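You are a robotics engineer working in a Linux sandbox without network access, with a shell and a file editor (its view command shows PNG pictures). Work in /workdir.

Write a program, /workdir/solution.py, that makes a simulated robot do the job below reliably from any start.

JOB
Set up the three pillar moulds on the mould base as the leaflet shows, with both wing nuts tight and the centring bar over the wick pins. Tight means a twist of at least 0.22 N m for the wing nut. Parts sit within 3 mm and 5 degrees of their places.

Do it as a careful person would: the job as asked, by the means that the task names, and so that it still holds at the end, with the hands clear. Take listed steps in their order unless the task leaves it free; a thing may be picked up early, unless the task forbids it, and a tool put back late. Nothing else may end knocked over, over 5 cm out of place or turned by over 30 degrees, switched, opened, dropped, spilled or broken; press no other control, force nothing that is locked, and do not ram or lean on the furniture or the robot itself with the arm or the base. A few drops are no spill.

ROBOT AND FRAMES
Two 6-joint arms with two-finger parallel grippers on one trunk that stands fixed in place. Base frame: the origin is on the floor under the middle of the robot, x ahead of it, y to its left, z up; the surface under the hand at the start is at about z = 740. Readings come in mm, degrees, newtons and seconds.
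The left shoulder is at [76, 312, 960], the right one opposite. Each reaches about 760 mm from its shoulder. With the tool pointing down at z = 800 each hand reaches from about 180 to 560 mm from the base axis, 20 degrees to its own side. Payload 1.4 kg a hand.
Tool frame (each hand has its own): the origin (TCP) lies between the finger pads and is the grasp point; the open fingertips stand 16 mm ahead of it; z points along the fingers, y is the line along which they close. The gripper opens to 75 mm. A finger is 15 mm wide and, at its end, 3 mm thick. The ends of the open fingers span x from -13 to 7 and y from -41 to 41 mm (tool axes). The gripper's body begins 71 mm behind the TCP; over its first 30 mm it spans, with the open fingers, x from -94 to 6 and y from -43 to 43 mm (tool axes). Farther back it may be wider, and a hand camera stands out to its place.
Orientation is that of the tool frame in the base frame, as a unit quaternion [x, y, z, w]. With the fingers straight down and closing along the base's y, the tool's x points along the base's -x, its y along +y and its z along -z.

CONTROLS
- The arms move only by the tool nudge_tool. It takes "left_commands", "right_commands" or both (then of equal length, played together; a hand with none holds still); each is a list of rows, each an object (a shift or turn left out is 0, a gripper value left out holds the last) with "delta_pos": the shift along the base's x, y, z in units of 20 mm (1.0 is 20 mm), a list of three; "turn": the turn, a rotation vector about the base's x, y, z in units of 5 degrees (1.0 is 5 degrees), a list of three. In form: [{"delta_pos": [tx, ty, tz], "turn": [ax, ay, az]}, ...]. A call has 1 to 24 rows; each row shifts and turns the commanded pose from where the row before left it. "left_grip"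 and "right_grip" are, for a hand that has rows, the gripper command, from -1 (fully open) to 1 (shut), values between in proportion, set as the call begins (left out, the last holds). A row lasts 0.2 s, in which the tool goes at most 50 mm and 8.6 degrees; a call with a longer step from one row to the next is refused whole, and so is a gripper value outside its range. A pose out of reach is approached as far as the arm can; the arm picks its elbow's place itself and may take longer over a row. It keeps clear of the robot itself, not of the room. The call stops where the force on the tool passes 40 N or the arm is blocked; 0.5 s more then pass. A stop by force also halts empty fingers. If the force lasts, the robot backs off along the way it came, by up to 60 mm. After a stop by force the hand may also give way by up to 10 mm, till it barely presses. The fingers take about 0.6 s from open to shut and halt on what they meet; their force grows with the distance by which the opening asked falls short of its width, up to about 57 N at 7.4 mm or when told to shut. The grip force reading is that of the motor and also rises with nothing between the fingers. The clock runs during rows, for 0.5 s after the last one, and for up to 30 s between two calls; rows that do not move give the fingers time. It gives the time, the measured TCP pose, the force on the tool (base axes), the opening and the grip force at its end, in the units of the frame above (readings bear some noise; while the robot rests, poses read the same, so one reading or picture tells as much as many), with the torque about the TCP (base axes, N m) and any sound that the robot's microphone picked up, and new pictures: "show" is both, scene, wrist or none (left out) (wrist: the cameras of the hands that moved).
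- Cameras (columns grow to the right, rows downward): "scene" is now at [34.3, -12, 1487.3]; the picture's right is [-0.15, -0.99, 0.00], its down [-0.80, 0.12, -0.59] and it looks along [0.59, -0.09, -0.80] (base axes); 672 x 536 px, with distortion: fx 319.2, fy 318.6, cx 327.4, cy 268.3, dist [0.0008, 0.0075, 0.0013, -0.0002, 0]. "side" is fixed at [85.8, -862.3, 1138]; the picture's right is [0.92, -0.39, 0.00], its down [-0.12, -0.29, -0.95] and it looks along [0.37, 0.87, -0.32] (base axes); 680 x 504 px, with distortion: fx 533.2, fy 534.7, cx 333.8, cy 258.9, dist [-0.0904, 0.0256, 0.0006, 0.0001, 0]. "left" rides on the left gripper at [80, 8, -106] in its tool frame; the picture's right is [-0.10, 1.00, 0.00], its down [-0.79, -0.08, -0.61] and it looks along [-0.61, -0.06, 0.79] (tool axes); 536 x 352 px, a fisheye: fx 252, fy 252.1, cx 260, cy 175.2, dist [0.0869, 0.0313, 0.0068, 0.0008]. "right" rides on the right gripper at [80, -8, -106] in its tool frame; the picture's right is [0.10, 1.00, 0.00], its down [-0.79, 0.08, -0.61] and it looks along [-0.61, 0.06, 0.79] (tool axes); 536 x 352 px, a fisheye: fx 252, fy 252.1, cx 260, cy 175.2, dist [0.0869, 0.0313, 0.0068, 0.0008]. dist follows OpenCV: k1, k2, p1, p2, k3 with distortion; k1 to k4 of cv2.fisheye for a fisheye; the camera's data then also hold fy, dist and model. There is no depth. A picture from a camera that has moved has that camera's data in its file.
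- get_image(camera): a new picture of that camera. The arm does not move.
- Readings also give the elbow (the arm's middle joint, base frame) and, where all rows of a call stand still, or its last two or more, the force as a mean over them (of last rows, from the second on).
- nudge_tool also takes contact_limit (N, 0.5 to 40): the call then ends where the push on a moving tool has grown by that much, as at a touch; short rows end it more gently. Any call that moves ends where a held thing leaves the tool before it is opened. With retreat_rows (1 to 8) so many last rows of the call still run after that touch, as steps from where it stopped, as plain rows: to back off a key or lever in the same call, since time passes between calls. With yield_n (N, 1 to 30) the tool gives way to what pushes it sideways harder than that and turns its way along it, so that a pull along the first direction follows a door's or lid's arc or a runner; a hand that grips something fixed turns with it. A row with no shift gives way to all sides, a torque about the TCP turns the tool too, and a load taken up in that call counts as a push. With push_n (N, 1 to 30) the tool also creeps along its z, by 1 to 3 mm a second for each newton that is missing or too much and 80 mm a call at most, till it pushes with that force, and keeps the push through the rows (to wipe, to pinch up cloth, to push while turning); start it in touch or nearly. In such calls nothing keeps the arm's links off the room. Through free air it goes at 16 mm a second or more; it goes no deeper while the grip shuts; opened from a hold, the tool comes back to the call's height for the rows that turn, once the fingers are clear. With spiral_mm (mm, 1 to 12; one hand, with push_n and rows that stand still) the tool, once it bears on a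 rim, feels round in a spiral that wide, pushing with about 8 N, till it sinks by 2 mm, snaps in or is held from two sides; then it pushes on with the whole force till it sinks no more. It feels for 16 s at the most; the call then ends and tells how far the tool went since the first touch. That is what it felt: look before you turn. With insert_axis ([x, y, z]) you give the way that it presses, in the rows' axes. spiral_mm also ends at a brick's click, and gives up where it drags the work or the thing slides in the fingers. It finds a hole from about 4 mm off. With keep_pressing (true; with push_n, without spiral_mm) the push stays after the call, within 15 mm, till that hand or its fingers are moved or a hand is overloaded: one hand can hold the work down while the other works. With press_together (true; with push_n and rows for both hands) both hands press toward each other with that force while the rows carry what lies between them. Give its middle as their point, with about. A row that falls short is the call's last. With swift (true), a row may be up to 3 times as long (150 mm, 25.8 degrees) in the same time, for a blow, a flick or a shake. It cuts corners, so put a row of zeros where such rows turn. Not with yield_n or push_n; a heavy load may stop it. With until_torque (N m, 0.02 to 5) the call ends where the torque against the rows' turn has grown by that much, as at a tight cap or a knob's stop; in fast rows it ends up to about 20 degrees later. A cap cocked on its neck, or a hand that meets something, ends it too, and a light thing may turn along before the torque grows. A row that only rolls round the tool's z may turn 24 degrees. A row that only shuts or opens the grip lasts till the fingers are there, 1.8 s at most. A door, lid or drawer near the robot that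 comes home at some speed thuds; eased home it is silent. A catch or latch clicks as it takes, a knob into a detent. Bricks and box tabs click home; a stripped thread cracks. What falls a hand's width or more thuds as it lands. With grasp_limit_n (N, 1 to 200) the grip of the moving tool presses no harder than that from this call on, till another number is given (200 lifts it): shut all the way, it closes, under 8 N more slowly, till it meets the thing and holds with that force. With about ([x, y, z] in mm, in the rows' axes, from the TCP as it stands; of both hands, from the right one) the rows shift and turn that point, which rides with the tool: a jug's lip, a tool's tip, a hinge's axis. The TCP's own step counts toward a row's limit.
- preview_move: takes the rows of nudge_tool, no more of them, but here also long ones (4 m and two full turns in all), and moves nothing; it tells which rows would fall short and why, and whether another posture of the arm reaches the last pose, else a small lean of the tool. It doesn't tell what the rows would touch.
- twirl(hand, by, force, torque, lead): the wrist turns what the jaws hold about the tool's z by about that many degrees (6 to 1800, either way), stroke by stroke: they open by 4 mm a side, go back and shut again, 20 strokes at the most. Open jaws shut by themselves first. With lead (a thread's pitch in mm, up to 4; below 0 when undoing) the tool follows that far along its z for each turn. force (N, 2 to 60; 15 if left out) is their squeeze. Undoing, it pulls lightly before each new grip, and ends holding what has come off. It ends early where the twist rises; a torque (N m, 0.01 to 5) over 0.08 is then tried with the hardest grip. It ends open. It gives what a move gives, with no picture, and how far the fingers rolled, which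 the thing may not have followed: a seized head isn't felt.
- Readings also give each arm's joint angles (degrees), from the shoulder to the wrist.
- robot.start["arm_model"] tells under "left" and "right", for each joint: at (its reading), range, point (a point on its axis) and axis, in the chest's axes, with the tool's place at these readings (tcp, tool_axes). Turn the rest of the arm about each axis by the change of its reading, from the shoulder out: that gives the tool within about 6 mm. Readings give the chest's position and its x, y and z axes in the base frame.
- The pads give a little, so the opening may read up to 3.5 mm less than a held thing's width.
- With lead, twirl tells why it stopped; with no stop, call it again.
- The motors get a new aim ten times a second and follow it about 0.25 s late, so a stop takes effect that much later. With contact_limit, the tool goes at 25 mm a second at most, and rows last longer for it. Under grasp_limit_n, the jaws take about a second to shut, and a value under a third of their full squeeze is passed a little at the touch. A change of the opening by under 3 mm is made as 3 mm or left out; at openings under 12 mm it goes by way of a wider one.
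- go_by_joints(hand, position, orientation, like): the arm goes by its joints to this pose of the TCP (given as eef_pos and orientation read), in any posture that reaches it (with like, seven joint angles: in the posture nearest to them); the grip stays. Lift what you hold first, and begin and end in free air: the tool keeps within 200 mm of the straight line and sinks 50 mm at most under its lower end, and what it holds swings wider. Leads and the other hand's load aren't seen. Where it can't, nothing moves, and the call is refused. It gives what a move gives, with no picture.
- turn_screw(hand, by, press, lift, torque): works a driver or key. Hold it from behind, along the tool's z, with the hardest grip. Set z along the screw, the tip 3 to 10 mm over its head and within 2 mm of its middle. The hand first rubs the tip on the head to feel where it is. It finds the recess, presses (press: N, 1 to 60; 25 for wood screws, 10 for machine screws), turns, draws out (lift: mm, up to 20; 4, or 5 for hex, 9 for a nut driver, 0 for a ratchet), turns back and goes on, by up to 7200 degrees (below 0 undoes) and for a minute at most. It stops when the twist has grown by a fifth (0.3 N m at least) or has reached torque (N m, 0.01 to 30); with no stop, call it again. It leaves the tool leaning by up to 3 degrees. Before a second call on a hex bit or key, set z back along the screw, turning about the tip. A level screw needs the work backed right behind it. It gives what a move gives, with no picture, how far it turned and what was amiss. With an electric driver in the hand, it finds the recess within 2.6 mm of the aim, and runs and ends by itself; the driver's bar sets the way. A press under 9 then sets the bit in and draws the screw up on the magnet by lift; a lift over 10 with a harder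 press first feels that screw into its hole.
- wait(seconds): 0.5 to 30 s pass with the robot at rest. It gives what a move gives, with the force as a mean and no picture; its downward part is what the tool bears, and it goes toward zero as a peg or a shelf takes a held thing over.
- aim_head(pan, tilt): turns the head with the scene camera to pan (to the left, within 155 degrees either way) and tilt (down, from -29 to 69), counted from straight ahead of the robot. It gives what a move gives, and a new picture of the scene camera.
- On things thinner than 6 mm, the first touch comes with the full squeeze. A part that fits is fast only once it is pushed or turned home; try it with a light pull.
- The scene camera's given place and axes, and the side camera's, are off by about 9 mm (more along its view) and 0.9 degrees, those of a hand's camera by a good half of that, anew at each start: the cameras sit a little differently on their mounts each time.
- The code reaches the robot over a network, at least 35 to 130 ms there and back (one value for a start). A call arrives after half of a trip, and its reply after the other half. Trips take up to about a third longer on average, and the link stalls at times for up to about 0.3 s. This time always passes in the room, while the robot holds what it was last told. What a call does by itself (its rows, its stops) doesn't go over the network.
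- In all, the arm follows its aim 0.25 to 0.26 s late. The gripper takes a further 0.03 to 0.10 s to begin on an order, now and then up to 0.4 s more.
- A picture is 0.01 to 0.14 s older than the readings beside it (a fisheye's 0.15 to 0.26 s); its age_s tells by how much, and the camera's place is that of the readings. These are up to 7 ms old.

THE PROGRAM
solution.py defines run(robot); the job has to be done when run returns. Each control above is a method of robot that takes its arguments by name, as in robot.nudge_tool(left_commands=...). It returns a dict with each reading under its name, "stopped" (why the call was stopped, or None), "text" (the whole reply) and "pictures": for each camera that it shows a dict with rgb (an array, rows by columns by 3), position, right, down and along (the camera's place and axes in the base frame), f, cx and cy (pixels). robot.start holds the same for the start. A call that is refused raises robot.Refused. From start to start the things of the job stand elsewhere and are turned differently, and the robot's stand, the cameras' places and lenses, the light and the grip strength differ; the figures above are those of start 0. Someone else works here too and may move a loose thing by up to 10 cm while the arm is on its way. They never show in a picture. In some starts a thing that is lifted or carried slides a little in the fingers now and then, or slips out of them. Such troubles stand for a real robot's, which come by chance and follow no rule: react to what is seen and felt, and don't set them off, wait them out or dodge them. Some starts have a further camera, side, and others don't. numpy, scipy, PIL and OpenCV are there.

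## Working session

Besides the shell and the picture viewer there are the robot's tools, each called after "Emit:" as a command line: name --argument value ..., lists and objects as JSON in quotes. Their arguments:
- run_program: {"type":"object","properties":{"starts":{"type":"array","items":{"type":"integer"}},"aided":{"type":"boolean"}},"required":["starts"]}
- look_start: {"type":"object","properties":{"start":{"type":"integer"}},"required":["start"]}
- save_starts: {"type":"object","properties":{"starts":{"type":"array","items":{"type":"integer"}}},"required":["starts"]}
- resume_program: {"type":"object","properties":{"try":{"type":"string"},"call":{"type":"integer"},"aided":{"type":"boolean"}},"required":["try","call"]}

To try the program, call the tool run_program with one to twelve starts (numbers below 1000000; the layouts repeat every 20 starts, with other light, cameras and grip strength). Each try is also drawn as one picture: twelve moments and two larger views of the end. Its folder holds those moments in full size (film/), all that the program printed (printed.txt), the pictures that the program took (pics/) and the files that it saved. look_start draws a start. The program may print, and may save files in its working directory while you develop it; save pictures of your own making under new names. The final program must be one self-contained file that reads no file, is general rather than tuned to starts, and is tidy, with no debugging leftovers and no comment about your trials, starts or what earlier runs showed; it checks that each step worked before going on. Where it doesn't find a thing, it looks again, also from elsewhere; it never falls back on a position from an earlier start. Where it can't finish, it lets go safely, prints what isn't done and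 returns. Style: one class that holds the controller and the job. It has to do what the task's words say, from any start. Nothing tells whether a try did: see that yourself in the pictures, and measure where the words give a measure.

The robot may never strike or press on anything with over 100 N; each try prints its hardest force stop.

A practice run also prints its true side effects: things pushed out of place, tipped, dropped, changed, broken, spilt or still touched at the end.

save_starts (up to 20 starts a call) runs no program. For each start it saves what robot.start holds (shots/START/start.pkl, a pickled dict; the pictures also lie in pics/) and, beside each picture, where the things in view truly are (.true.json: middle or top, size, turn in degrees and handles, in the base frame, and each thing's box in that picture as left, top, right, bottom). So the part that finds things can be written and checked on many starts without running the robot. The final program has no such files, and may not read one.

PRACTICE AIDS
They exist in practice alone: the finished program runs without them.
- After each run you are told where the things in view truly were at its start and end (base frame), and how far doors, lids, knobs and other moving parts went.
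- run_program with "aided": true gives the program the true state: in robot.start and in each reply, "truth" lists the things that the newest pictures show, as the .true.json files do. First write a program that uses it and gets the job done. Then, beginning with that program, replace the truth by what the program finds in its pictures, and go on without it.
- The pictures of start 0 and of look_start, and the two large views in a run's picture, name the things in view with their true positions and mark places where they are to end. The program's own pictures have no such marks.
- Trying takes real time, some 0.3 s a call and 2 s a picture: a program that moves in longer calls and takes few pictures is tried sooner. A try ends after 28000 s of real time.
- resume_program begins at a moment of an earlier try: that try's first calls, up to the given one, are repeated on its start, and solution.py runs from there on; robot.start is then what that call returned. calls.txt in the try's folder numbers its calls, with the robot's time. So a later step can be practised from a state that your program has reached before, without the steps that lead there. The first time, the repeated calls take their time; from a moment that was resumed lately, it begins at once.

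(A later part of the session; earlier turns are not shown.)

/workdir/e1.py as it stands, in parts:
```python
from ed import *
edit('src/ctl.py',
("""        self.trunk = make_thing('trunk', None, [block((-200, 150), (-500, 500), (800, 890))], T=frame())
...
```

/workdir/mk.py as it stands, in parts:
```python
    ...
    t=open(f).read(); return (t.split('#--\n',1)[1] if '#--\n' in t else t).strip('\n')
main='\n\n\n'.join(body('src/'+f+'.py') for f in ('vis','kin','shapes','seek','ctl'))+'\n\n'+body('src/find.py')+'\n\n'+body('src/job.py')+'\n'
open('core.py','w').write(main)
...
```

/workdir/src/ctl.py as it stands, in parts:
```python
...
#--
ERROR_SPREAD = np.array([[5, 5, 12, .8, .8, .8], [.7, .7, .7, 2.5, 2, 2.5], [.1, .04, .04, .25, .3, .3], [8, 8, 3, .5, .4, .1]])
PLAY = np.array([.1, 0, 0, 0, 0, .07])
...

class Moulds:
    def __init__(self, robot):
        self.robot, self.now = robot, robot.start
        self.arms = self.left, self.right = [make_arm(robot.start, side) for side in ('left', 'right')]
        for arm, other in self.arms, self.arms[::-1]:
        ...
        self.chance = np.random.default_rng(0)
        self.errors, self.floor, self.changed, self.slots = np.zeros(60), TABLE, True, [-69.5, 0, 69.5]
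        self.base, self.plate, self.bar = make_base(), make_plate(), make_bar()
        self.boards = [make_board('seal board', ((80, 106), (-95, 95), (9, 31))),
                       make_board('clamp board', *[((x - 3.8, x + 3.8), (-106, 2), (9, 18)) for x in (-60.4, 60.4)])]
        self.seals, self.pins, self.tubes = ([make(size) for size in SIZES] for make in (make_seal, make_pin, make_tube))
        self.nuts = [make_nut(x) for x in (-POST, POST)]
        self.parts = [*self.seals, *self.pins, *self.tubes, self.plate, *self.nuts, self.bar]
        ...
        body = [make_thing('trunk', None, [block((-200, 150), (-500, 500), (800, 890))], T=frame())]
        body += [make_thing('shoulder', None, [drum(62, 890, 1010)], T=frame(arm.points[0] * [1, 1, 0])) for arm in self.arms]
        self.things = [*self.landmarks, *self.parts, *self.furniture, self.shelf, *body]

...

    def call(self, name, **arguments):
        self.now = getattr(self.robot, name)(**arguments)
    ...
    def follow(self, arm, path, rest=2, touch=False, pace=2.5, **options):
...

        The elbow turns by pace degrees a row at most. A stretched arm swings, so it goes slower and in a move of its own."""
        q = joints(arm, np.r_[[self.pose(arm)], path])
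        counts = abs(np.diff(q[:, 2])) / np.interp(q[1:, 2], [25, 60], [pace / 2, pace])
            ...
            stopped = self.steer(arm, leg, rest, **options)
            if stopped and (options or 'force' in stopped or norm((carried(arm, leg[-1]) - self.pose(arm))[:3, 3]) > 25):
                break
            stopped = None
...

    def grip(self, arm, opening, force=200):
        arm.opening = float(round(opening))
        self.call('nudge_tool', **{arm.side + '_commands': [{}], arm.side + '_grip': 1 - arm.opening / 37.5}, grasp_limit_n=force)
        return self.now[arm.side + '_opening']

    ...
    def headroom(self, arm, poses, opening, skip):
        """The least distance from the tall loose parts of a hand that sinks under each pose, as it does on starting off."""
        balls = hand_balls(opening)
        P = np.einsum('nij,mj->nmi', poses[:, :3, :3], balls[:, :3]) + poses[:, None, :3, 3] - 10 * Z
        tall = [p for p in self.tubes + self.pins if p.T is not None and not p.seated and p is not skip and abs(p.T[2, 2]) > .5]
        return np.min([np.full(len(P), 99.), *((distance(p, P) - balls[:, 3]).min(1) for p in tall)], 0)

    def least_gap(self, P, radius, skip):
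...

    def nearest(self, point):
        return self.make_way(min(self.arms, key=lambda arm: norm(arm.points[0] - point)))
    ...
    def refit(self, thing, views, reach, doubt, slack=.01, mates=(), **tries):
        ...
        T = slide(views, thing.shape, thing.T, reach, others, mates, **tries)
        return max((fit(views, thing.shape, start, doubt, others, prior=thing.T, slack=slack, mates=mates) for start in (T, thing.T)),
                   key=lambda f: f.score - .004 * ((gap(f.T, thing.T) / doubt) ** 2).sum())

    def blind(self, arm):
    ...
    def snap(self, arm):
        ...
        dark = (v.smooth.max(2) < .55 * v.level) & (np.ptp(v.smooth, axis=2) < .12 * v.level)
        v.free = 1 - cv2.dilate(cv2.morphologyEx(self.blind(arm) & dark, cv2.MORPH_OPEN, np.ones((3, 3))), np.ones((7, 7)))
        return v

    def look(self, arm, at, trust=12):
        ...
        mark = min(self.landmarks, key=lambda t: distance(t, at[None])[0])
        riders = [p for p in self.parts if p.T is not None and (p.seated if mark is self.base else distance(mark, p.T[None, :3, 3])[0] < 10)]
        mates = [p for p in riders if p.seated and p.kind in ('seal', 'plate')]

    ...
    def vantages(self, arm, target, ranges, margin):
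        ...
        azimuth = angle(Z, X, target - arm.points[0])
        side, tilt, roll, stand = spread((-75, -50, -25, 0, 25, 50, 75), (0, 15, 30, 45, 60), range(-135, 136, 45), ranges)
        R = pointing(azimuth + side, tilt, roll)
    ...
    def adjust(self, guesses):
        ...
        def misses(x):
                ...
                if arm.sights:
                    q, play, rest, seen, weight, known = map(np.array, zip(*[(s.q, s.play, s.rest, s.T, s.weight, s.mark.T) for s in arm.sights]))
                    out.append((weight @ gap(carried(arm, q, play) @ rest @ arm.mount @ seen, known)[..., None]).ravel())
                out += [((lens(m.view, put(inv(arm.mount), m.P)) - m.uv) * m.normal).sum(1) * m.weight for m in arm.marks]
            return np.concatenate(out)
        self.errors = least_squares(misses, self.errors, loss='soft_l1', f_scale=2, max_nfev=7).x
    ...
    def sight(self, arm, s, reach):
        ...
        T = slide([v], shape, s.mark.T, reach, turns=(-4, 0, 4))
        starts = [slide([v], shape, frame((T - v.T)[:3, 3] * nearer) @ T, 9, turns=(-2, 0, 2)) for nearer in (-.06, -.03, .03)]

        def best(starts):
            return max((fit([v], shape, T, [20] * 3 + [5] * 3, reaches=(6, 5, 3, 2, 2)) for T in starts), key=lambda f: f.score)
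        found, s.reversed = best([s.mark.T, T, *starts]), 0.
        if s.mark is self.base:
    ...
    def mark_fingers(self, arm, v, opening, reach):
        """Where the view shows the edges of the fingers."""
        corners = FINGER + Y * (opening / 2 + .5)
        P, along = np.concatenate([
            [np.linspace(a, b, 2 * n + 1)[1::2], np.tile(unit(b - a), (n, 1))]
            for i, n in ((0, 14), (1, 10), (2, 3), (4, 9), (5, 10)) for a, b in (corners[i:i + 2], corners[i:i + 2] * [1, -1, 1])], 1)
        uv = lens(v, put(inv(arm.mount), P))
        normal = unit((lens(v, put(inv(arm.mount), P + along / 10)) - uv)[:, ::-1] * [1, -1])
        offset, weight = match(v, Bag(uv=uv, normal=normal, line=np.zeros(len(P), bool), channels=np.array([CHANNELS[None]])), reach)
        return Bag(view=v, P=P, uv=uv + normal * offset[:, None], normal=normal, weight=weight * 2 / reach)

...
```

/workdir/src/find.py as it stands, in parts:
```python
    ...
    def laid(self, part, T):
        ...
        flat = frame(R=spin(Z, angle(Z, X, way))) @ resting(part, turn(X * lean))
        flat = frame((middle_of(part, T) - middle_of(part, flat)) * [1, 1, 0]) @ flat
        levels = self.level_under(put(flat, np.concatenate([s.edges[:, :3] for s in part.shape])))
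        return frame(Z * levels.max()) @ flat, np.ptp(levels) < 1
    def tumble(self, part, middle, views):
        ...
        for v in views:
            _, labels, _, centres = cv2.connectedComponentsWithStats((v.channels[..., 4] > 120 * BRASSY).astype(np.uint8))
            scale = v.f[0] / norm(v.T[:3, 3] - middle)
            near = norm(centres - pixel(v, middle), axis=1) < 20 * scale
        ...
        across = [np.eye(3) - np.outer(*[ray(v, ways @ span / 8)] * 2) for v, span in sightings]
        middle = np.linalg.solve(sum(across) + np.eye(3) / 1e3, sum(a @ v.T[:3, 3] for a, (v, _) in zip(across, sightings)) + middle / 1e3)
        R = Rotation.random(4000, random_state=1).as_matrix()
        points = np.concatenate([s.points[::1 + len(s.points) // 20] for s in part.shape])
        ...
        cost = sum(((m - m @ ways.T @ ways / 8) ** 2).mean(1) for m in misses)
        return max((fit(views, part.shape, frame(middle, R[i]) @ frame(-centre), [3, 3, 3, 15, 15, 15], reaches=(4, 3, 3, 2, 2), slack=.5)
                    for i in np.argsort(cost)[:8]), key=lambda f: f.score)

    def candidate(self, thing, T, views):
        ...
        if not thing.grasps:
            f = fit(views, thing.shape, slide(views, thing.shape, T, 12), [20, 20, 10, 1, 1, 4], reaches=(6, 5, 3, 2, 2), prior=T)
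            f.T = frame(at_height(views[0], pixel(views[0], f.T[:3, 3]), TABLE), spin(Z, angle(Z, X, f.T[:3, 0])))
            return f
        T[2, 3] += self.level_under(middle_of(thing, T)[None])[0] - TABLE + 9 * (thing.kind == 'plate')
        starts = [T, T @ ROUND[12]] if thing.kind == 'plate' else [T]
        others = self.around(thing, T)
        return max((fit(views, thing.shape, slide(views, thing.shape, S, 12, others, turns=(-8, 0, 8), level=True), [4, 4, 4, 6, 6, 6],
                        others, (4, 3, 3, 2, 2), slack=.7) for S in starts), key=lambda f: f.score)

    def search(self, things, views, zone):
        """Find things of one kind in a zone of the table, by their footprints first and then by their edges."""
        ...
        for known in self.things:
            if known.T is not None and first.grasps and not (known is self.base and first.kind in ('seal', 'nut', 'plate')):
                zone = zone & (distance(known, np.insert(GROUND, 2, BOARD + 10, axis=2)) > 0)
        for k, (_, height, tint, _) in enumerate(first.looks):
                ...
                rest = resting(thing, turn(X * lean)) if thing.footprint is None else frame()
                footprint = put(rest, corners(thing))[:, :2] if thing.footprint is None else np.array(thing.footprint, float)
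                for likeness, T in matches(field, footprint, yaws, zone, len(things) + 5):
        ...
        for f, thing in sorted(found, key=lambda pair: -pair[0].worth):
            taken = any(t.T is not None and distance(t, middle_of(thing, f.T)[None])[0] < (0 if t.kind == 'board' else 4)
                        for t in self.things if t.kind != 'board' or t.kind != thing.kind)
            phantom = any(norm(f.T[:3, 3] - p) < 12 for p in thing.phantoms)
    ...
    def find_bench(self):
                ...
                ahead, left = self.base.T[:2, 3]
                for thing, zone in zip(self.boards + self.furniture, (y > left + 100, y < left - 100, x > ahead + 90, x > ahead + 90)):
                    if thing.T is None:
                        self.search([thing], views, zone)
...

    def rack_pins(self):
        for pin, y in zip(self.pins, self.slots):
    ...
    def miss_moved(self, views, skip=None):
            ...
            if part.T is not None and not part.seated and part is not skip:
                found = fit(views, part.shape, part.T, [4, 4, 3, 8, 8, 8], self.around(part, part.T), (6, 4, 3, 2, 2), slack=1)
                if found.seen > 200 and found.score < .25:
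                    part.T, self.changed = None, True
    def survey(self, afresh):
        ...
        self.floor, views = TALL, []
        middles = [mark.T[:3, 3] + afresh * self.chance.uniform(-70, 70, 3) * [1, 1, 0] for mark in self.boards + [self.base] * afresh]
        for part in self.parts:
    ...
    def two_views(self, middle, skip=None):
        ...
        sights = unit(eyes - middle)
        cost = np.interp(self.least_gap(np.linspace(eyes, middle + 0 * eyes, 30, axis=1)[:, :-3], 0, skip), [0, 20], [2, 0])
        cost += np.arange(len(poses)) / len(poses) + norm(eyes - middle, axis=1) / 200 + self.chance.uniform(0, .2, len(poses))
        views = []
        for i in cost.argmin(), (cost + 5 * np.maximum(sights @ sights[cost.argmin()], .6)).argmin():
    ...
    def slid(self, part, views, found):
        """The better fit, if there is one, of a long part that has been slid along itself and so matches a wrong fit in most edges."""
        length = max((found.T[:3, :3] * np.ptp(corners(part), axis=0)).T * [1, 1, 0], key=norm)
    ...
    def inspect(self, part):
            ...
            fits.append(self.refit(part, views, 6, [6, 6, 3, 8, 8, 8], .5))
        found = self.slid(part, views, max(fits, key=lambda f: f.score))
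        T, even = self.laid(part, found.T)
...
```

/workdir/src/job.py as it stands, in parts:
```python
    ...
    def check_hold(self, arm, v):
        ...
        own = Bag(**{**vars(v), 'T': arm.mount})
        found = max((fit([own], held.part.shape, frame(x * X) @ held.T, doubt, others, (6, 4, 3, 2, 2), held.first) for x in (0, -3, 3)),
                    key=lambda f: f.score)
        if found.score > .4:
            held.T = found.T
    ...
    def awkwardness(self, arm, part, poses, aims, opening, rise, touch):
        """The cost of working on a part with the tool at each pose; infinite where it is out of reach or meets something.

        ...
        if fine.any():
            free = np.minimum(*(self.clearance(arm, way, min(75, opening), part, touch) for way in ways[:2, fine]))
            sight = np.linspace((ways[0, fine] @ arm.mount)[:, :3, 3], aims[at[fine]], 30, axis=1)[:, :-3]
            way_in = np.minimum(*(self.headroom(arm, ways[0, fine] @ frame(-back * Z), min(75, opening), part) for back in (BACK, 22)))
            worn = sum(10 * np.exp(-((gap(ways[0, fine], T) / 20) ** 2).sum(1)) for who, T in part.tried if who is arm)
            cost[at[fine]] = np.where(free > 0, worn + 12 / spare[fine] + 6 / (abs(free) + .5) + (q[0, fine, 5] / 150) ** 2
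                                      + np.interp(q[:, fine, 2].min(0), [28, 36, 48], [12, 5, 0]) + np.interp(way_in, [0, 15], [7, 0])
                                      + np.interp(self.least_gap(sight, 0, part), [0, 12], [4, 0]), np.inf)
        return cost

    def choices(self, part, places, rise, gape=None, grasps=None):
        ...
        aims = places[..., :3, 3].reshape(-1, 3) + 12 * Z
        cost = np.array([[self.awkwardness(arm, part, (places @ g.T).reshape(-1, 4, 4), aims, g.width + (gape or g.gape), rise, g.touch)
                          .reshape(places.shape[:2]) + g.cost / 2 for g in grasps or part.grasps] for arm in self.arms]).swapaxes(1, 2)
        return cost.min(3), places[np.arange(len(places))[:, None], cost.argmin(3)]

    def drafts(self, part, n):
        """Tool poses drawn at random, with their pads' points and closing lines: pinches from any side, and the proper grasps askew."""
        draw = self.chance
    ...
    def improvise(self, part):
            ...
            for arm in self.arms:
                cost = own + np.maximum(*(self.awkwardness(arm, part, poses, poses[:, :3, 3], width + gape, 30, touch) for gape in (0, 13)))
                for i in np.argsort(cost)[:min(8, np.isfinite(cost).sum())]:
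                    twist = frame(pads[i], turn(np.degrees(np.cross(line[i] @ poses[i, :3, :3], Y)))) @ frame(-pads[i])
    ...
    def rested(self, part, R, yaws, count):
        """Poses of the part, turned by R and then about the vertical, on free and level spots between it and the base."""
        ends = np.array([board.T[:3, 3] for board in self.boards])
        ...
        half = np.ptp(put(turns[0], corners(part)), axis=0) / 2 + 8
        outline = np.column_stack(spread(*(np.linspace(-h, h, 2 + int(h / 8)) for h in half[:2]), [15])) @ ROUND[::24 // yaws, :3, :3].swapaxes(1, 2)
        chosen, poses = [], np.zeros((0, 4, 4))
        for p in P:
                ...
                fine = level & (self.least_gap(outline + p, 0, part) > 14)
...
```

```bash
cd /workdir && cat > td2.py <<'XEOF'
from ed import *
from td1 import doc
cut('src/ctl.py',"ERROR_SPREAD =","class Moulds:",'''# The robot and its job

ERROR_SPREAD = np.array([[5, 5, 12, .8, .8, .8],  # the camera's mount
                         [.7, .7, .7, 2.5, 2, 2.5],  # the joints' zeros
                         [.1, .04, .04, .25, .3, .3],  # their sag
                         [8, 8, 3, .5, .4, .1]])  # the arm's foot
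PLAY = np.array([.1, 0, 0, 0, 0, .07])
FRICTION = np.array([.11, .3, .18, .22, .22, .19])  # by how many degrees the joints lag
FINGER = np.array([(6.5, 17.5, -36), (6.5, 7.05, -11), (6.5, 2.2, 16), (6.5, 0, 16), (-7.6, 0, 16), (-20.8, 0, 0),
                   (-34.7, 0, -24)])
BACK = 45.  # how far behind a grasp the hand stops to look
TALL = BOARD + 80  # the top of a loose tube
TIGHT = .42  # N m as the wrist reads it, with room for its friction
ASIDE = np.array([(0, 0), (0, 0), (1.8, 0), (-1.8, 0), (0, 1.4), (0, -1.4), (3.4, 0), (-3.4, 0),
                  (2, 2), (-2, 2), (-2, -2), (2, -2)])  # where a part feels for its place
Setback = RuntimeError


''')
edit('src/ctl.py',
("class Moulds:\n",'class Moulds:\n    """The controller and the job. A step that fails raises a Setback, and is then begun again from a new look."""\n\n'),
("        self.errors, self.floor, self.changed, self.slots = np.zeros(60), TABLE, True, [-69.5, 0, 69.5]\n",
 "        self.errors, self.floor, self.changed = np.zeros(60), TABLE, True\n        self.slots = [-69.5, 0, 69.5]\n"),
("        self.seals, self.pins, self.tubes = ([make(size) for size in SIZES] for make in (make_seal, make_pin, make_tube))\n",
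 "        self.seals = [make_seal(size) for size in SIZES]\n        self.pins = [make_pin(size) for size in SIZES]\n        self.tubes = [make_tube(size) for size in SIZES]\n"),
("T=frame(arm.points[0] * [1, 1, 0])) for arm in self.arms]","T=frame(arm.points[0] * [1, 1, 0]))\n                 for arm in self.arms]"),
("The elbow turns by pace degrees a row at most. A stretched arm swings, so it goes slower and in a move of its own.",
 "The elbow turns by pace degrees a row at most. A stretched arm swings, so it goes slower and in a move of its\n        own. With touch, the tool may bear on something and keeps its push."),
("""            if stopped and (options or 'force' in stopped or norm((carried(arm, leg[-1]) - self.pose(arm))[:3, 3]) > 25):
""","""            short = norm((carried(arm, leg[-1]) - self.pose(arm))[:3, 3])
            if stopped and (options or 'force' in stopped or short > 25):
"""),
("""        self.call('nudge_tool', **{arm.side + '_commands': [{}], arm.side + '_grip': 1 - arm.opening / 37.5}, grasp_limit_n=force)
""","""        order = {arm.side + '_commands': [{}], arm.side + '_grip': 1 - arm.opening / 37.5}
        self.call('nudge_tool', **order, grasp_limit_n=force)
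"""),
("The least distance from the tall loose parts of a hand that sinks under each pose, as it does on starting off.","The least distance from the tall loose parts of a hand that sinks under each pose as it moves off."),
("        tall = [p for p in self.tubes + self.pins if p.T is not None and not p.seated and p is not skip and abs(p.T[2, 2]) > .5]\n",
 "        tall = [p for p in self.tubes + self.pins\n                if p.T is not None and not p.seated and p is not skip and abs(p.T[2, 2]) > .5]\n"),
("""        return max((fit(views, thing.shape, start, doubt, others, prior=thing.T, slack=slack, mates=mates) for start in (T, thing.T)),
                   key=lambda f: f.score - .004 * ((gap(f.T, thing.T) / doubt) ** 2).sum())
""","""        fits = [fit(views, thing.shape, S, doubt, others, prior=thing.T, slack=slack, mates=mates)
                for S in (T, thing.T)]
        return max(fits, key=lambda f: f.score - .004 * ((gap(f.T, thing.T) / doubt) ** 2).sum())
"""),
("        v.free = 1 - cv2.dilate(cv2.morphologyEx(self.blind(arm) & dark, cv2.MORPH_OPEN, np.ones((3, 3))), np.ones((7, 7)))\n",
 "        hand = cv2.morphologyEx(self.blind(arm) & dark, cv2.MORPH_OPEN, np.ones((3, 3)))\n        v.free = 1 - cv2.dilate(hand, np.ones((7, 7)))\n"),
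("riders = [p for p in self.parts if p.T is not None and (p.seated if","riders = [p for p in self.parts if p.T is not None\n                  and (p.seated if"),
("spread((-75, -50, -25, 0, 25, 50, 75), (0, 15, 30, 45, 60), range(-135, 136, 45), ranges)","spread(range(-75, 76, 25), range(0, 61, 15), range(-135, 136, 45), ranges)"),
("""                    q, play, rest, seen, weight, known = map(np.array, zip(*[(s.q, s.play, s.rest, s.T, s.weight, s.mark.T) for s in arm.sights]))
                    out.append((weight @ gap(carried(arm, q, play) @ rest @ arm.mount @ seen, known)[..., None]).ravel())
                out += [((lens(m.view, put(inv(arm.mount), m.P)) - m.uv) * m.normal).sum(1) * m.weight for m in arm.marks]
""","""                    sights = [(s.q, s.play, s.rest, s.T, s.weight, s.mark.T) for s in arm.sights]
                    q, play, rest, seen, weight, known = map(np.array, zip(*sights))
                    miss = gap(carried(arm, q, play) @ rest @ arm.mount @ seen, known)
                    out.append((weight @ miss[..., None]).ravel())
                for m in arm.marks:
                    out.append(((lens(m.view, put(inv(arm.mount), m.P)) - m.uv) * m.normal).sum(1) * m.weight)
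"""),
("9, turns=(-2, 0, 2)) for nearer in (-.06, -.03, .03)]","9, turns=(-2, 0, 2))\n                  for nearer in (-.06, -.03, .03)]"),
("            return max((fit([v], shape, T, [20] * 3 + [5] * 3, reaches=(6, 5, 3, 2, 2)) for T in starts), key=lambda f: f.score)\n",
 "            return best_of(fit([v], shape, T, [20] * 3 + [5] * 3, reaches=(6, 5, 3, 2, 2)) for T in guesses)\n"),
("        def best(starts):","        def best(guesses):"),("        starts = [slide([v]","        depths = [slide([v]"),("best([s.mark.T, T, *starts])","best([s.mark.T, T, *depths])"),
("""        corners = FINGER + Y * (opening / 2 + .5)
""","""        points = FINGER + Y * (opening / 2 + .5)
"""),
("            for i, n in ((0, 14), (1, 10), (2, 3), (4, 9), (5, 10)) for a, b in (corners[i:i + 2], corners[i:i + 2] * [1, -1, 1])], 1)\n",
 "            for i, n in ((0, 14), (1, 10), (2, 3), (4, 9), (5, 10))\n            for a, b in (points[i:i + 2], points[i:i + 2] * [1, -1, 1])], 1)\n"),
("        offset, weight = match(v, Bag(uv=uv, normal=normal, line=np.zeros(len(P), bool), channels=np.array([CHANNELS[None]])), reach)\n",
 "        edges = Bag(uv=uv, normal=normal, line=np.zeros(len(P), bool), channels=np.array([CHANNELS[None]]))\n        offset, weight = match(v, edges, reach)\n"))
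doc('src/ctl.py',('def call(','Use a control and take on its readings; gives why it was stopped, if it was.'),('def grip(','Set the fingers; gives the opening that they reach.'),
  ('def nearest(','The arm that is nearest to a point, with the other out of its way.'))
edit('src/vis.py',("def grain(image):",'def best_of(fits):\n    return max(fits, key=lambda f: f.score)\n\n\ndef grain(image):'))
edit('src/find.py',
("            _, labels, _, centres = cv2.connectedComponentsWithStats((v.channels[..., 4] > 120 * BRASSY).astype(np.uint8))\n",
 "            brass = v.channels[..., 4] > 120 * BRASSY\n            _, labels, _, centres = cv2.connectedComponentsWithStats(brass.astype(np.uint8))\n"),
("np.eye(3) / 1e3, sum(a @","np.eye(3) / 1e3,\n                                 sum(a @"),
("""        return max((fit(views, part.shape, frame(middle, R[i]) @ frame(-centre), [3, 3, 3, 15, 15, 15], reaches=(4, 3, 3, 2, 2), slack=.5)
                    for i in np.argsort(cost)[:8]), key=lambda f: f.score)
""","""        guesses = [frame(middle, R[i]) @ frame(-centre) for i in np.argsort(cost)[:8]]
        return best_of(fit(views, part.shape, T, [3] * 3 + [15] * 3, (), (4, 3, 3, 2, 2), slack=.5) for T in guesses)
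"""),
("            f = fit(views, thing.shape, slide(views, thing.shape, T, 12), [20, 20, 10, 1, 1, 4], reaches=(6, 5, 3, 2, 2), prior=T)\n",
 "            f = fit(views, thing.shape, slide(views, thing.shape, T, 12), [20, 20, 10, 1, 1, 4], (), (6, 5, 3, 2, 2), T)\n"),
("""        starts = [T, T @ ROUND[12]] if thing.kind == 'plate' else [T]
        others = self.around(thing, T)
        return max((fit(views, thing.shape, slide(views, thing.shape, S, 12, others, turns=(-8, 0, 8), level=True), [4, 4, 4, 6, 6, 6],
                        others, (4, 3, 3, 2, 2), slack=.7) for S in starts), key=lambda f: f.score)
""","""        others = self.around(thing, T)
        guesses = [slide(views, thing.shape, S, 12, others, turns=(-8, 0, 8), level=True)
                   for S in ([T, T @ ROUND[12]] if thing.kind == 'plate' else [T])]
        return best_of(fit(views, thing.shape, S, [4] * 3 + [6] * 3, others, (4, 3, 3, 2, 2), slack=.7) for S in guesses)
""".replace("[4] * 3 + [6] * 3","[4, 4, 4, 6, 6, 6]").replace("slack=.7) for","slack=.7)\n                       for")),
("""            if known.T is not None and first.grasps and not (known is self.base and first.kind in ('seal', 'nut', 'plate')):
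""","""            may_bear = known is self.base and first.kind in ('seal', 'nut', 'plate')
            if known.T is not None and first.grasps and not may_bear:
"""),
("footprint = put(rest, corners(thing))[:, :2] if thing.footprint is None else np.array(thing.footprint, float)","footprint = put(rest, corners(thing))[:, :2] if thing.footprint is None else np.array(thing.footprint)"),
("""            taken = any(t.T is not None and distance(t, middle_of(thing, f.T)[None])[0] < (0 if t.kind == 'board' else 4)
""","""            middle = middle_of(thing, f.T)[None]
            taken = any(t.T is not None and distance(t, middle)[0] < (0 if t.kind == 'board' else 4)
"""),
("""                for thing, zone in zip(self.boards + self.furniture, (y > left + 100, y < left - 100, x > ahead + 90, x > ahead + 90)):
""","""                zones = y > left + 100, y < left - 100, x > ahead + 90, x > ahead + 90
                for thing, zone in zip(self.boards + self.furniture, zones):
"""),
("                found = fit(views, part.shape, part.T, [4, 4, 3, 8, 8, 8], self.around(part, part.T), (6, 4, 3, 2, 2), slack=1)\n",
 "                others = self.around(part, part.T)\n                found = fit(views, part.shape, part.T, [4, 4, 3, 8, 8, 8], others, (6, 4, 3, 2, 2), slack=1)\n"),
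("* [1, 1, 0] for mark in self.boards + [self.base] * afresh]","* [1, 1, 0]\n                   for mark in self.boards + [self.base] * afresh]"),
("""        cost = np.interp(self.least_gap(np.linspace(eyes, middle + 0 * eyes, 30, axis=1)[:, :-3], 0, skip), [0, 20], [2, 0])
        cost += np.arange(len(poses)) / len(poses) + norm(eyes - middle, axis=1) / 200 + self.chance.uniform(0, .2, len(poses))
""","""        lines, n = np.linspace(eyes, middle + 0 * eyes, 30, axis=1)[:, :-3], len(poses)
        cost = np.interp(self.least_gap(lines, 0, skip), [0, 20], [2, 0])
        cost += np.arange(n) / n + norm(eyes - middle, axis=1) / 200 + self.chance.uniform(0, .2, n)
"""),
("The better fit, if there is one, of a long part that has been slid along itself and so matches a wrong fit in most edges.","The better fit, if there is one, of a long part that has been slid along itself, which few edges show."),
("max(fits, key=lambda f: f.score))","best_of(fits))"))
doc('src/find.py',('def rack_pins(','Expect the loose pins in the rack on the seal board.'))
edit('src/job.py',
("""        found = max((fit([own], held.part.shape, frame(x * X) @ held.T, doubt, others, (6, 4, 3, 2, 2), held.first) for x in (0, -3, 3)),
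                    key=lambda f: f.score)
""","""        found = best_of(fit([own], held.part.shape, frame(x * X) @ held.T, doubt, others, (6, 4, 3, 2, 2), held.first)
                        for x in (0, -3, 3))
"""),
("The cost of working on a part with the tool at each pose; infinite where it is out of reach or meets something.","The cost of working on a part with the tool at each pose; infinite out of reach or against something."),
("""            free = np.minimum(*(self.clearance(arm, way, min(75, opening), part, touch) for way in ways[:2, fine]))
            sight = np.linspace((ways[0, fine] @ arm.mount)[:, :3, 3], aims[at[fine]], 30, axis=1)[:, :-3]
            way_in = np.minimum(*(self.headroom(arm, ways[0, fine] @ frame(-back * Z), min(75, opening), part) for back in (BACK, 22)))
            worn = sum(10 * np.exp(-((gap(ways[0, fine], T) / 20) ** 2).sum(1)) for who, T in part.tried if who is arm)
            cost[at[fine]] = np.where(free > 0, worn + 12 / spare[fine] + 6 / (abs(free) + .5) + (q[0, fine, 5] / 150) ** 2
                                      + np.interp(q[:, fine, 2].min(0), [28, 36, 48], [12, 5, 0]) + np.interp(way_in, [0, 15], [7, 0])
                                      + np.interp(self.least_gap(sight, 0, part), [0, 12], [4, 0]), np.inf)
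""","""            opening, there = min(75, opening), ways[0, fine]
            free = np.minimum(*(self.clearance(arm, way, opening, part, touch) for way in ways[:2, fine]))
            sight = np.linspace((there @ arm.mount)[:, :3, 3], aims[at[fine]], 30, axis=1)[:, :-3]
            way_in = np.minimum(*(self.headroom(arm, there @ frame(-back * Z), opening, part) for back in (BACK, 22)))
            worn = sum(10 * np.exp(-((gap(there, T) / 20) ** 2).sum(1)) for who, T in part.tried if who is arm)
            total = (worn + 12 / spare[fine] + 6 / (abs(free) + .5) + (q[0, fine, 5] / 150) ** 2
                     + np.interp(q[:, fine, 2].min(0), [28, 36, 48], [12, 5, 0]) + np.interp(way_in, [0, 15], [7, 0])
                     + np.interp(self.least_gap(sight, 0, part), [0, 12], [4, 0]))
            cost[at[fine]] = np.where(free > 0, total, np.inf)
"""),
("""        cost = np.array([[self.awkwardness(arm, part, (places @ g.T).reshape(-1, 4, 4), aims, g.width + (gape or g.gape), rise, g.touch)
                          .reshape(places.shape[:2]) + g.cost / 2 for g in grasps or part.grasps] for arm in self.arms]).swapaxes(1, 2)
""","""
        def costs(arm, g):
            poses, opening = (places @ g.T).reshape(-1, 4, 4), g.width + (gape or g.gape)
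            cost = self.awkwardness(arm, part, poses, aims, opening, rise, g.touch)
            return cost.reshape(places.shape[:2]) + g.cost / 2
        cost = np.array([[costs(arm, g) for g in grasps or part.grasps] for arm in self.arms]).swapaxes(1, 2)
"""),
("Tool poses drawn at random, with their pads' points and closing lines: pinches from any side, and the proper grasps askew.","Tool poses drawn at random, with their pads and closing lines: pinches from any side, and grasps askew."),
("width + gape, 30, touch) for gape in (0, 13)))","width + gape, 30, touch)\n                                          for gape in (0, 13)))"),
("Poses of the part, turned by R and then about the vertical, on free and level spots between it and the base.","Poses of the part, turned by R and then about the vertical, on free, level spots toward the base."),
("""        outline = np.column_stack(spread(*(np.linspace(-h, h, 2 + int(h / 8)) for h in half[:2]), [15])) @ ROUND[::24 // yaws, :3, :3].swapaxes(1, 2)
""","""        patch = np.column_stack(spread(*(np.linspace(-h, h, 2 + int(h / 8)) for h in half[:2]), [15]))
        patches = patch @ ROUND[::24 // yaws, :3, :3].swapaxes(1, 2)
"""),("level_under((outline + p)","level_under((patches + p)"),("least_gap(outline + p,","least_gap(patches + p,"),
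("(back[..., 2] > 46) & [not g.touch for g in nut.grasps]","(back[..., 2] > 46)\n        fine &= [not g.touch for g in nut.grasps]"),
("""        cost = np.array([[self.awkwardness(arm, part, places @ g.T, places[:, :3, 3] + 12 * Z, 50, part.rise + 4, False) + 20 * (g.width < 30)
""","""        aims = places[:, :3, 3] + 12 * Z
        cost = np.array([[self.awkwardness(arm, part, places @ g.T, aims, 50, part.rise + 4, False) + 20 * (g.width < 30)
""".replace("False) + 20 * (g.width < 30)\n","False)\n                          + 20 * (g.width < 30) @@")),
("@@                          for g in part.grasps]","for g in part.grasps]"),
("start=start[1][i, 0, k], end=end[1][i, j, k], final=final)","final=final,\n                       start=start[1][i, 0, k], end=end[1][i, j, k])"),
("""        if not max(g.width * (.3 if g.rough else 1) - 5, 1) < width < g.width + (8 if g.rough else 3 if force < 200 else .5):
""","""        least, most = g.width * (.3 if g.rough else 1) - 5, g.width + (8 if g.rough else 3 if force < 200 else .5)
        if not max(least, 1) < width < most:
"""),
("""        first = moved(frame(), gap(inv(self.pose(arm)) @ part.T @ g.T, frame()) * [1, 0, 1, 0, 1, 0]) @ g.twist @ inv(g.T)
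""","""        miss = gap(inv(self.pose(arm)) @ part.T @ g.T, frame())
        first = moved(frame(), miss * [1, 0, 1, 0, 1, 0]) @ g.twist @ inv(g.T)
"""),
("""        self.grip(arm, np.clip(max(held.width, held.grasp.width - 1) + (7 if held.part.kind == 'plate' else 11), 14, 75))
""","""        opening = max(held.width, held.grasp.width - 1) + (7 if held.part.kind == 'plate' else 11)
        self.grip(arm, np.clip(opening, 14, 75))
"""),
("""            if stopped or miss[2] < -6 or norm(miss[:2]) > 6 or (miss[2] < 1.5 and before - miss[2] < 1.2 and push > .7 * force):
""","""            home = miss[2] < 1.5 and before - miss[2] < 1.2 and push > .7 * force
            if home or stopped or miss[2] < -6 or norm(miss[:2]) > 6:
"""),
("""        poses = frames(T[:3, 3] + [s * r + Z * h for h in (10, 50) for r in (50, 80, 110) for s in ring(1, 0, n=12)], T[:3, :3])
""","""        shifts = [s * r + Z * h for h in (10, 50) for r in (50, 80, 110) for s in ring(1, 0, n=12)]
        poses = frames(T[:3, 3] + shifts, T[:3, :3])
"""),
("""        behind = np.linspace(feet, feet + (feet - eyes) * ((TABLE - feet[:, 2]) / (feet - eyes)[:, 2])[:, None], 8, axis=1)
        free = np.min([distance(t, behind).min(1) for t in self.things if t.T is not None and t is not arm.held.part], 0)
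""","""        ground = feet + (feet - eyes) * ((TABLE - feet[:, 2]) / (feet - eyes)[:, 2])[:, None]
        behind = np.linspace(feet, ground, 8, axis=1)
        known = [t for t in self.things if t.T is not None and t is not arm.held.part]
        free = np.min([distance(t, behind).min(1) for t in known], 0)
"""),
("""        for again, aside in enumerate((ASIDE[1:6] * 1.4 if part.kind == 'nut' else ASIDE) @ [np.cross(across, Z), across]):
""","""        pattern = ASIDE[1:6] * 1.4 if part.kind == 'nut' else ASIDE
        for again, aside in enumerate(pattern @ [np.cross(across, Z), across]):
"""),
("""        if part is not self.bar and norm(miss[:2]) < (7 if part.kind == 'nut' else 2.2) and -10 < miss[2] < 2.2 and part.T[2, 2] > .996:
            part.seated, part.T = True, frame(home[:3, 3] + miss[2] * Z, spin(Z, angle(Z, X, part.T[:3, 0]))) if part.kind == 'nut' else home
""","""        there = norm(miss[:2]) < (7 if part.kind == 'nut' else 2.2) and -10 < miss[2] < 2.2 and part.T[2, 2] > .996
        if there and part is not self.bar:
            part.seated = True
            part.T = frame(home[:3, 3] + miss[2] * Z, heading(part.T)) if part.kind == 'nut' else home
"""),
("nut.T = frame(nut.T[:3, 3], spin(Z, angle(Z, X, found.T[:3, 0])))","nut.T = frame(nut.T[:3, 3], heading(found.T))"),
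("found.T[2, 3]], spin(Z, angle(Z, X, found.T[:3, 0])))","found.T[2, 3]], heading(found.T))"),
("found = max(fits, key=lambda f: f.score)","found = best_of(fits)"),
("""        undone = [f'{p.name} not in place' for p in self.parts if not p.seated] + ['wing nut not tight' for n in self.nuts if not n.tight]
""","""        undone = [f'{p.name} not in place' for p in self.parts if not p.seated]
        undone += ['wing nut not tight' for nut in self.nuts if not nut.tight]
"""),
("    def empty_hands(self):","    # The job\n\n    def empty_hands(self):"))
edit('src/find.py',("TABLE), spin(Z, angle(Z, X, f.T[:3, 0])))","TABLE), heading(f.T))"))
edit('src/vis.py',("def wrap(",'def heading(T):\n    """The turn of a pose about the vertical, without its lean."""\n    return spin(Z, angle(Z, X, T[:3, 0]))\n\n\ndef wrap('))
doc('src/job.py',('def release(','Let go of the held part and draw the hand back.'),('def assemble(',"Put the parts in place in the leaflet's order; the nuts are tightened before the bar goes on."))
XEOF
python td2.py; python mk.py; awk 'length>120 {print FILENAME":"FNR": "$0}' solution.py; wc -l solution.py; python mk.py all.py; (python dry.py 1 9 14 & python dry.py 4 12 18; wait) | cut -c1-30; for i in 1 9 14 4 12 18; do cmp tmp/base/log$i.txt tmp/fake/log$i.txt; done;  (timeout 560 python replay.py 046_start17 & timeout 560 python replay.py 046_start112; wait); python mk.py
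```

```text
1965 solution.py
The moulds are set up.
1 21 526 837 0  sel:l3.0 sem:l
The moulds are set up.
4 25 552 904 0  sel:l3.4 sem:r
The moulds are set up.
12 22 562 925 0  sel:l5.4 sem:
The moulds are set up.
9 28 605 1010 0  sel:r4.8 sem:
The moulds are set up.
18 24 525 833 0  sel:l2.6 sem:
The moulds are set up.
14 22 527 847 0  sel:l4.3 sem:
DIFFERS at 155 nudge_tool wait sum 1987.5530325830318
small seal: things are not where they were
DIFFERS at 270 wait nudge_tool sum 3680.161095332235
```

```bash
cd /workdir && python mk.py && cat > lint.py <<'EOF'
import ast,builtins,symtable,re
src=open('solution.py').read(); top=symtable.symtable(src,'s','exec')
G={s.get_name() for s in top.get_symbols() if s.is_assigned() or s.is_imported() or s.is_namespace()}
def walk(t):
    for s in t.get_symbols():
        if s.is_global() and s.is_referenced() and s.get_name() not in G and not hasattr(builtins,s.get_name()): print('undefined',t.get_name(),s.get_name())
        if t is not top and t.get_type()=='function' and s.is_local() and not s.is_referenced() and s.get_name() not in('_','self') and not any(s.get_name() in c.get_identifiers() for c in t.get_children()): print('unused local',t.get_name(),s.get_name())
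        if t is not top and t.get_type()=='function' and s.is_local() and s.get_name() in G: print('shadows',t.get_name(),s.get_name())
    for c in t.get_children(): walk(c)
walk(top)
for n in G|set(re.findall(r'def (\w+)',src)):
    if len(re.findall(r'\b'+n+r'\b',src))<2: print('unused',n)
print(re.findall(r'.*(?:open\(|truth|pickle).*',src))
EOF
python lint.py
```

```text
shadows spin x
unused local genexpr .0
shadows ring x
shadows rod x
unused local box ys
unused local box zs
shadows box x
unused local genexpr .0
shadows lens x
shadows ray _
unused local outline others
unused local genexpr .0
unused local fit slack
shadows fit _
unused local genexpr .0
unused local slide shape
unused local slide others
unused local slide mates
unused local slide doubled
unused local genexpr .0
shadows inverse _
unused local genexpr .0
unused local hand_balls opening
unused local hand_balls x
shadows hand_balls x
shadows distance block
shadows drum x
shadows tip_grasp x
shadows make_base x
shadows make_leaflet x
shadows make_seal x
shadows make_tube x
shadows make_plate x
shadows make_nut x
unused local make_nut wing
shadows make_bar x
shadows make_bar _
unused local genexpr .0
shadows __init__ x
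shadows come_to_rest _
unused local genexpr .0
shadows settle _
unused local headroom arm
unused local headroom skip
unused local genexpr .0
unused local travel height
unused local sampled n
unused local around thing
unused local around T
unused local around skip
unused local genexpr .0
unused local refit slack
shadows blind x
shadows outlooks x
shadows outlooks _
shadows misses x
unused local genexpr .0
unused local mark_fingers points
unused local genexpr .0
shadows tumble _
unused local genexpr .0
shadows genexpr _
unused local genexpr .0
unused local genexpr .0
unused local genexpr .0
shadows search _
unused local genexpr .0
unused local genexpr .0
shadows find_bench x
unused local genexpr .0
unused local genexpr .0
unused local survey kind
unused local genexpr .0
unused local genexpr .0
unused local genexpr .0
shadows genexpr x
unused local genexpr .0
unused local genexpr .0
unused local genexpr .0
unused local choices grasps
unused local choices costs
shadows improvise _
unused local genexpr .0
shadows rested x
unused local genexpr .0
unused local genexpr .0
unused local goals aims
unused local genexpr .0
unused local plain_spot behind
shadows push_home _
unused local genexpr .0
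unused local genexpr .0
shadows genexpr _
shadows seat_bar _
unused local genexpr .0
shadows persist _
unused __init__
[]
```

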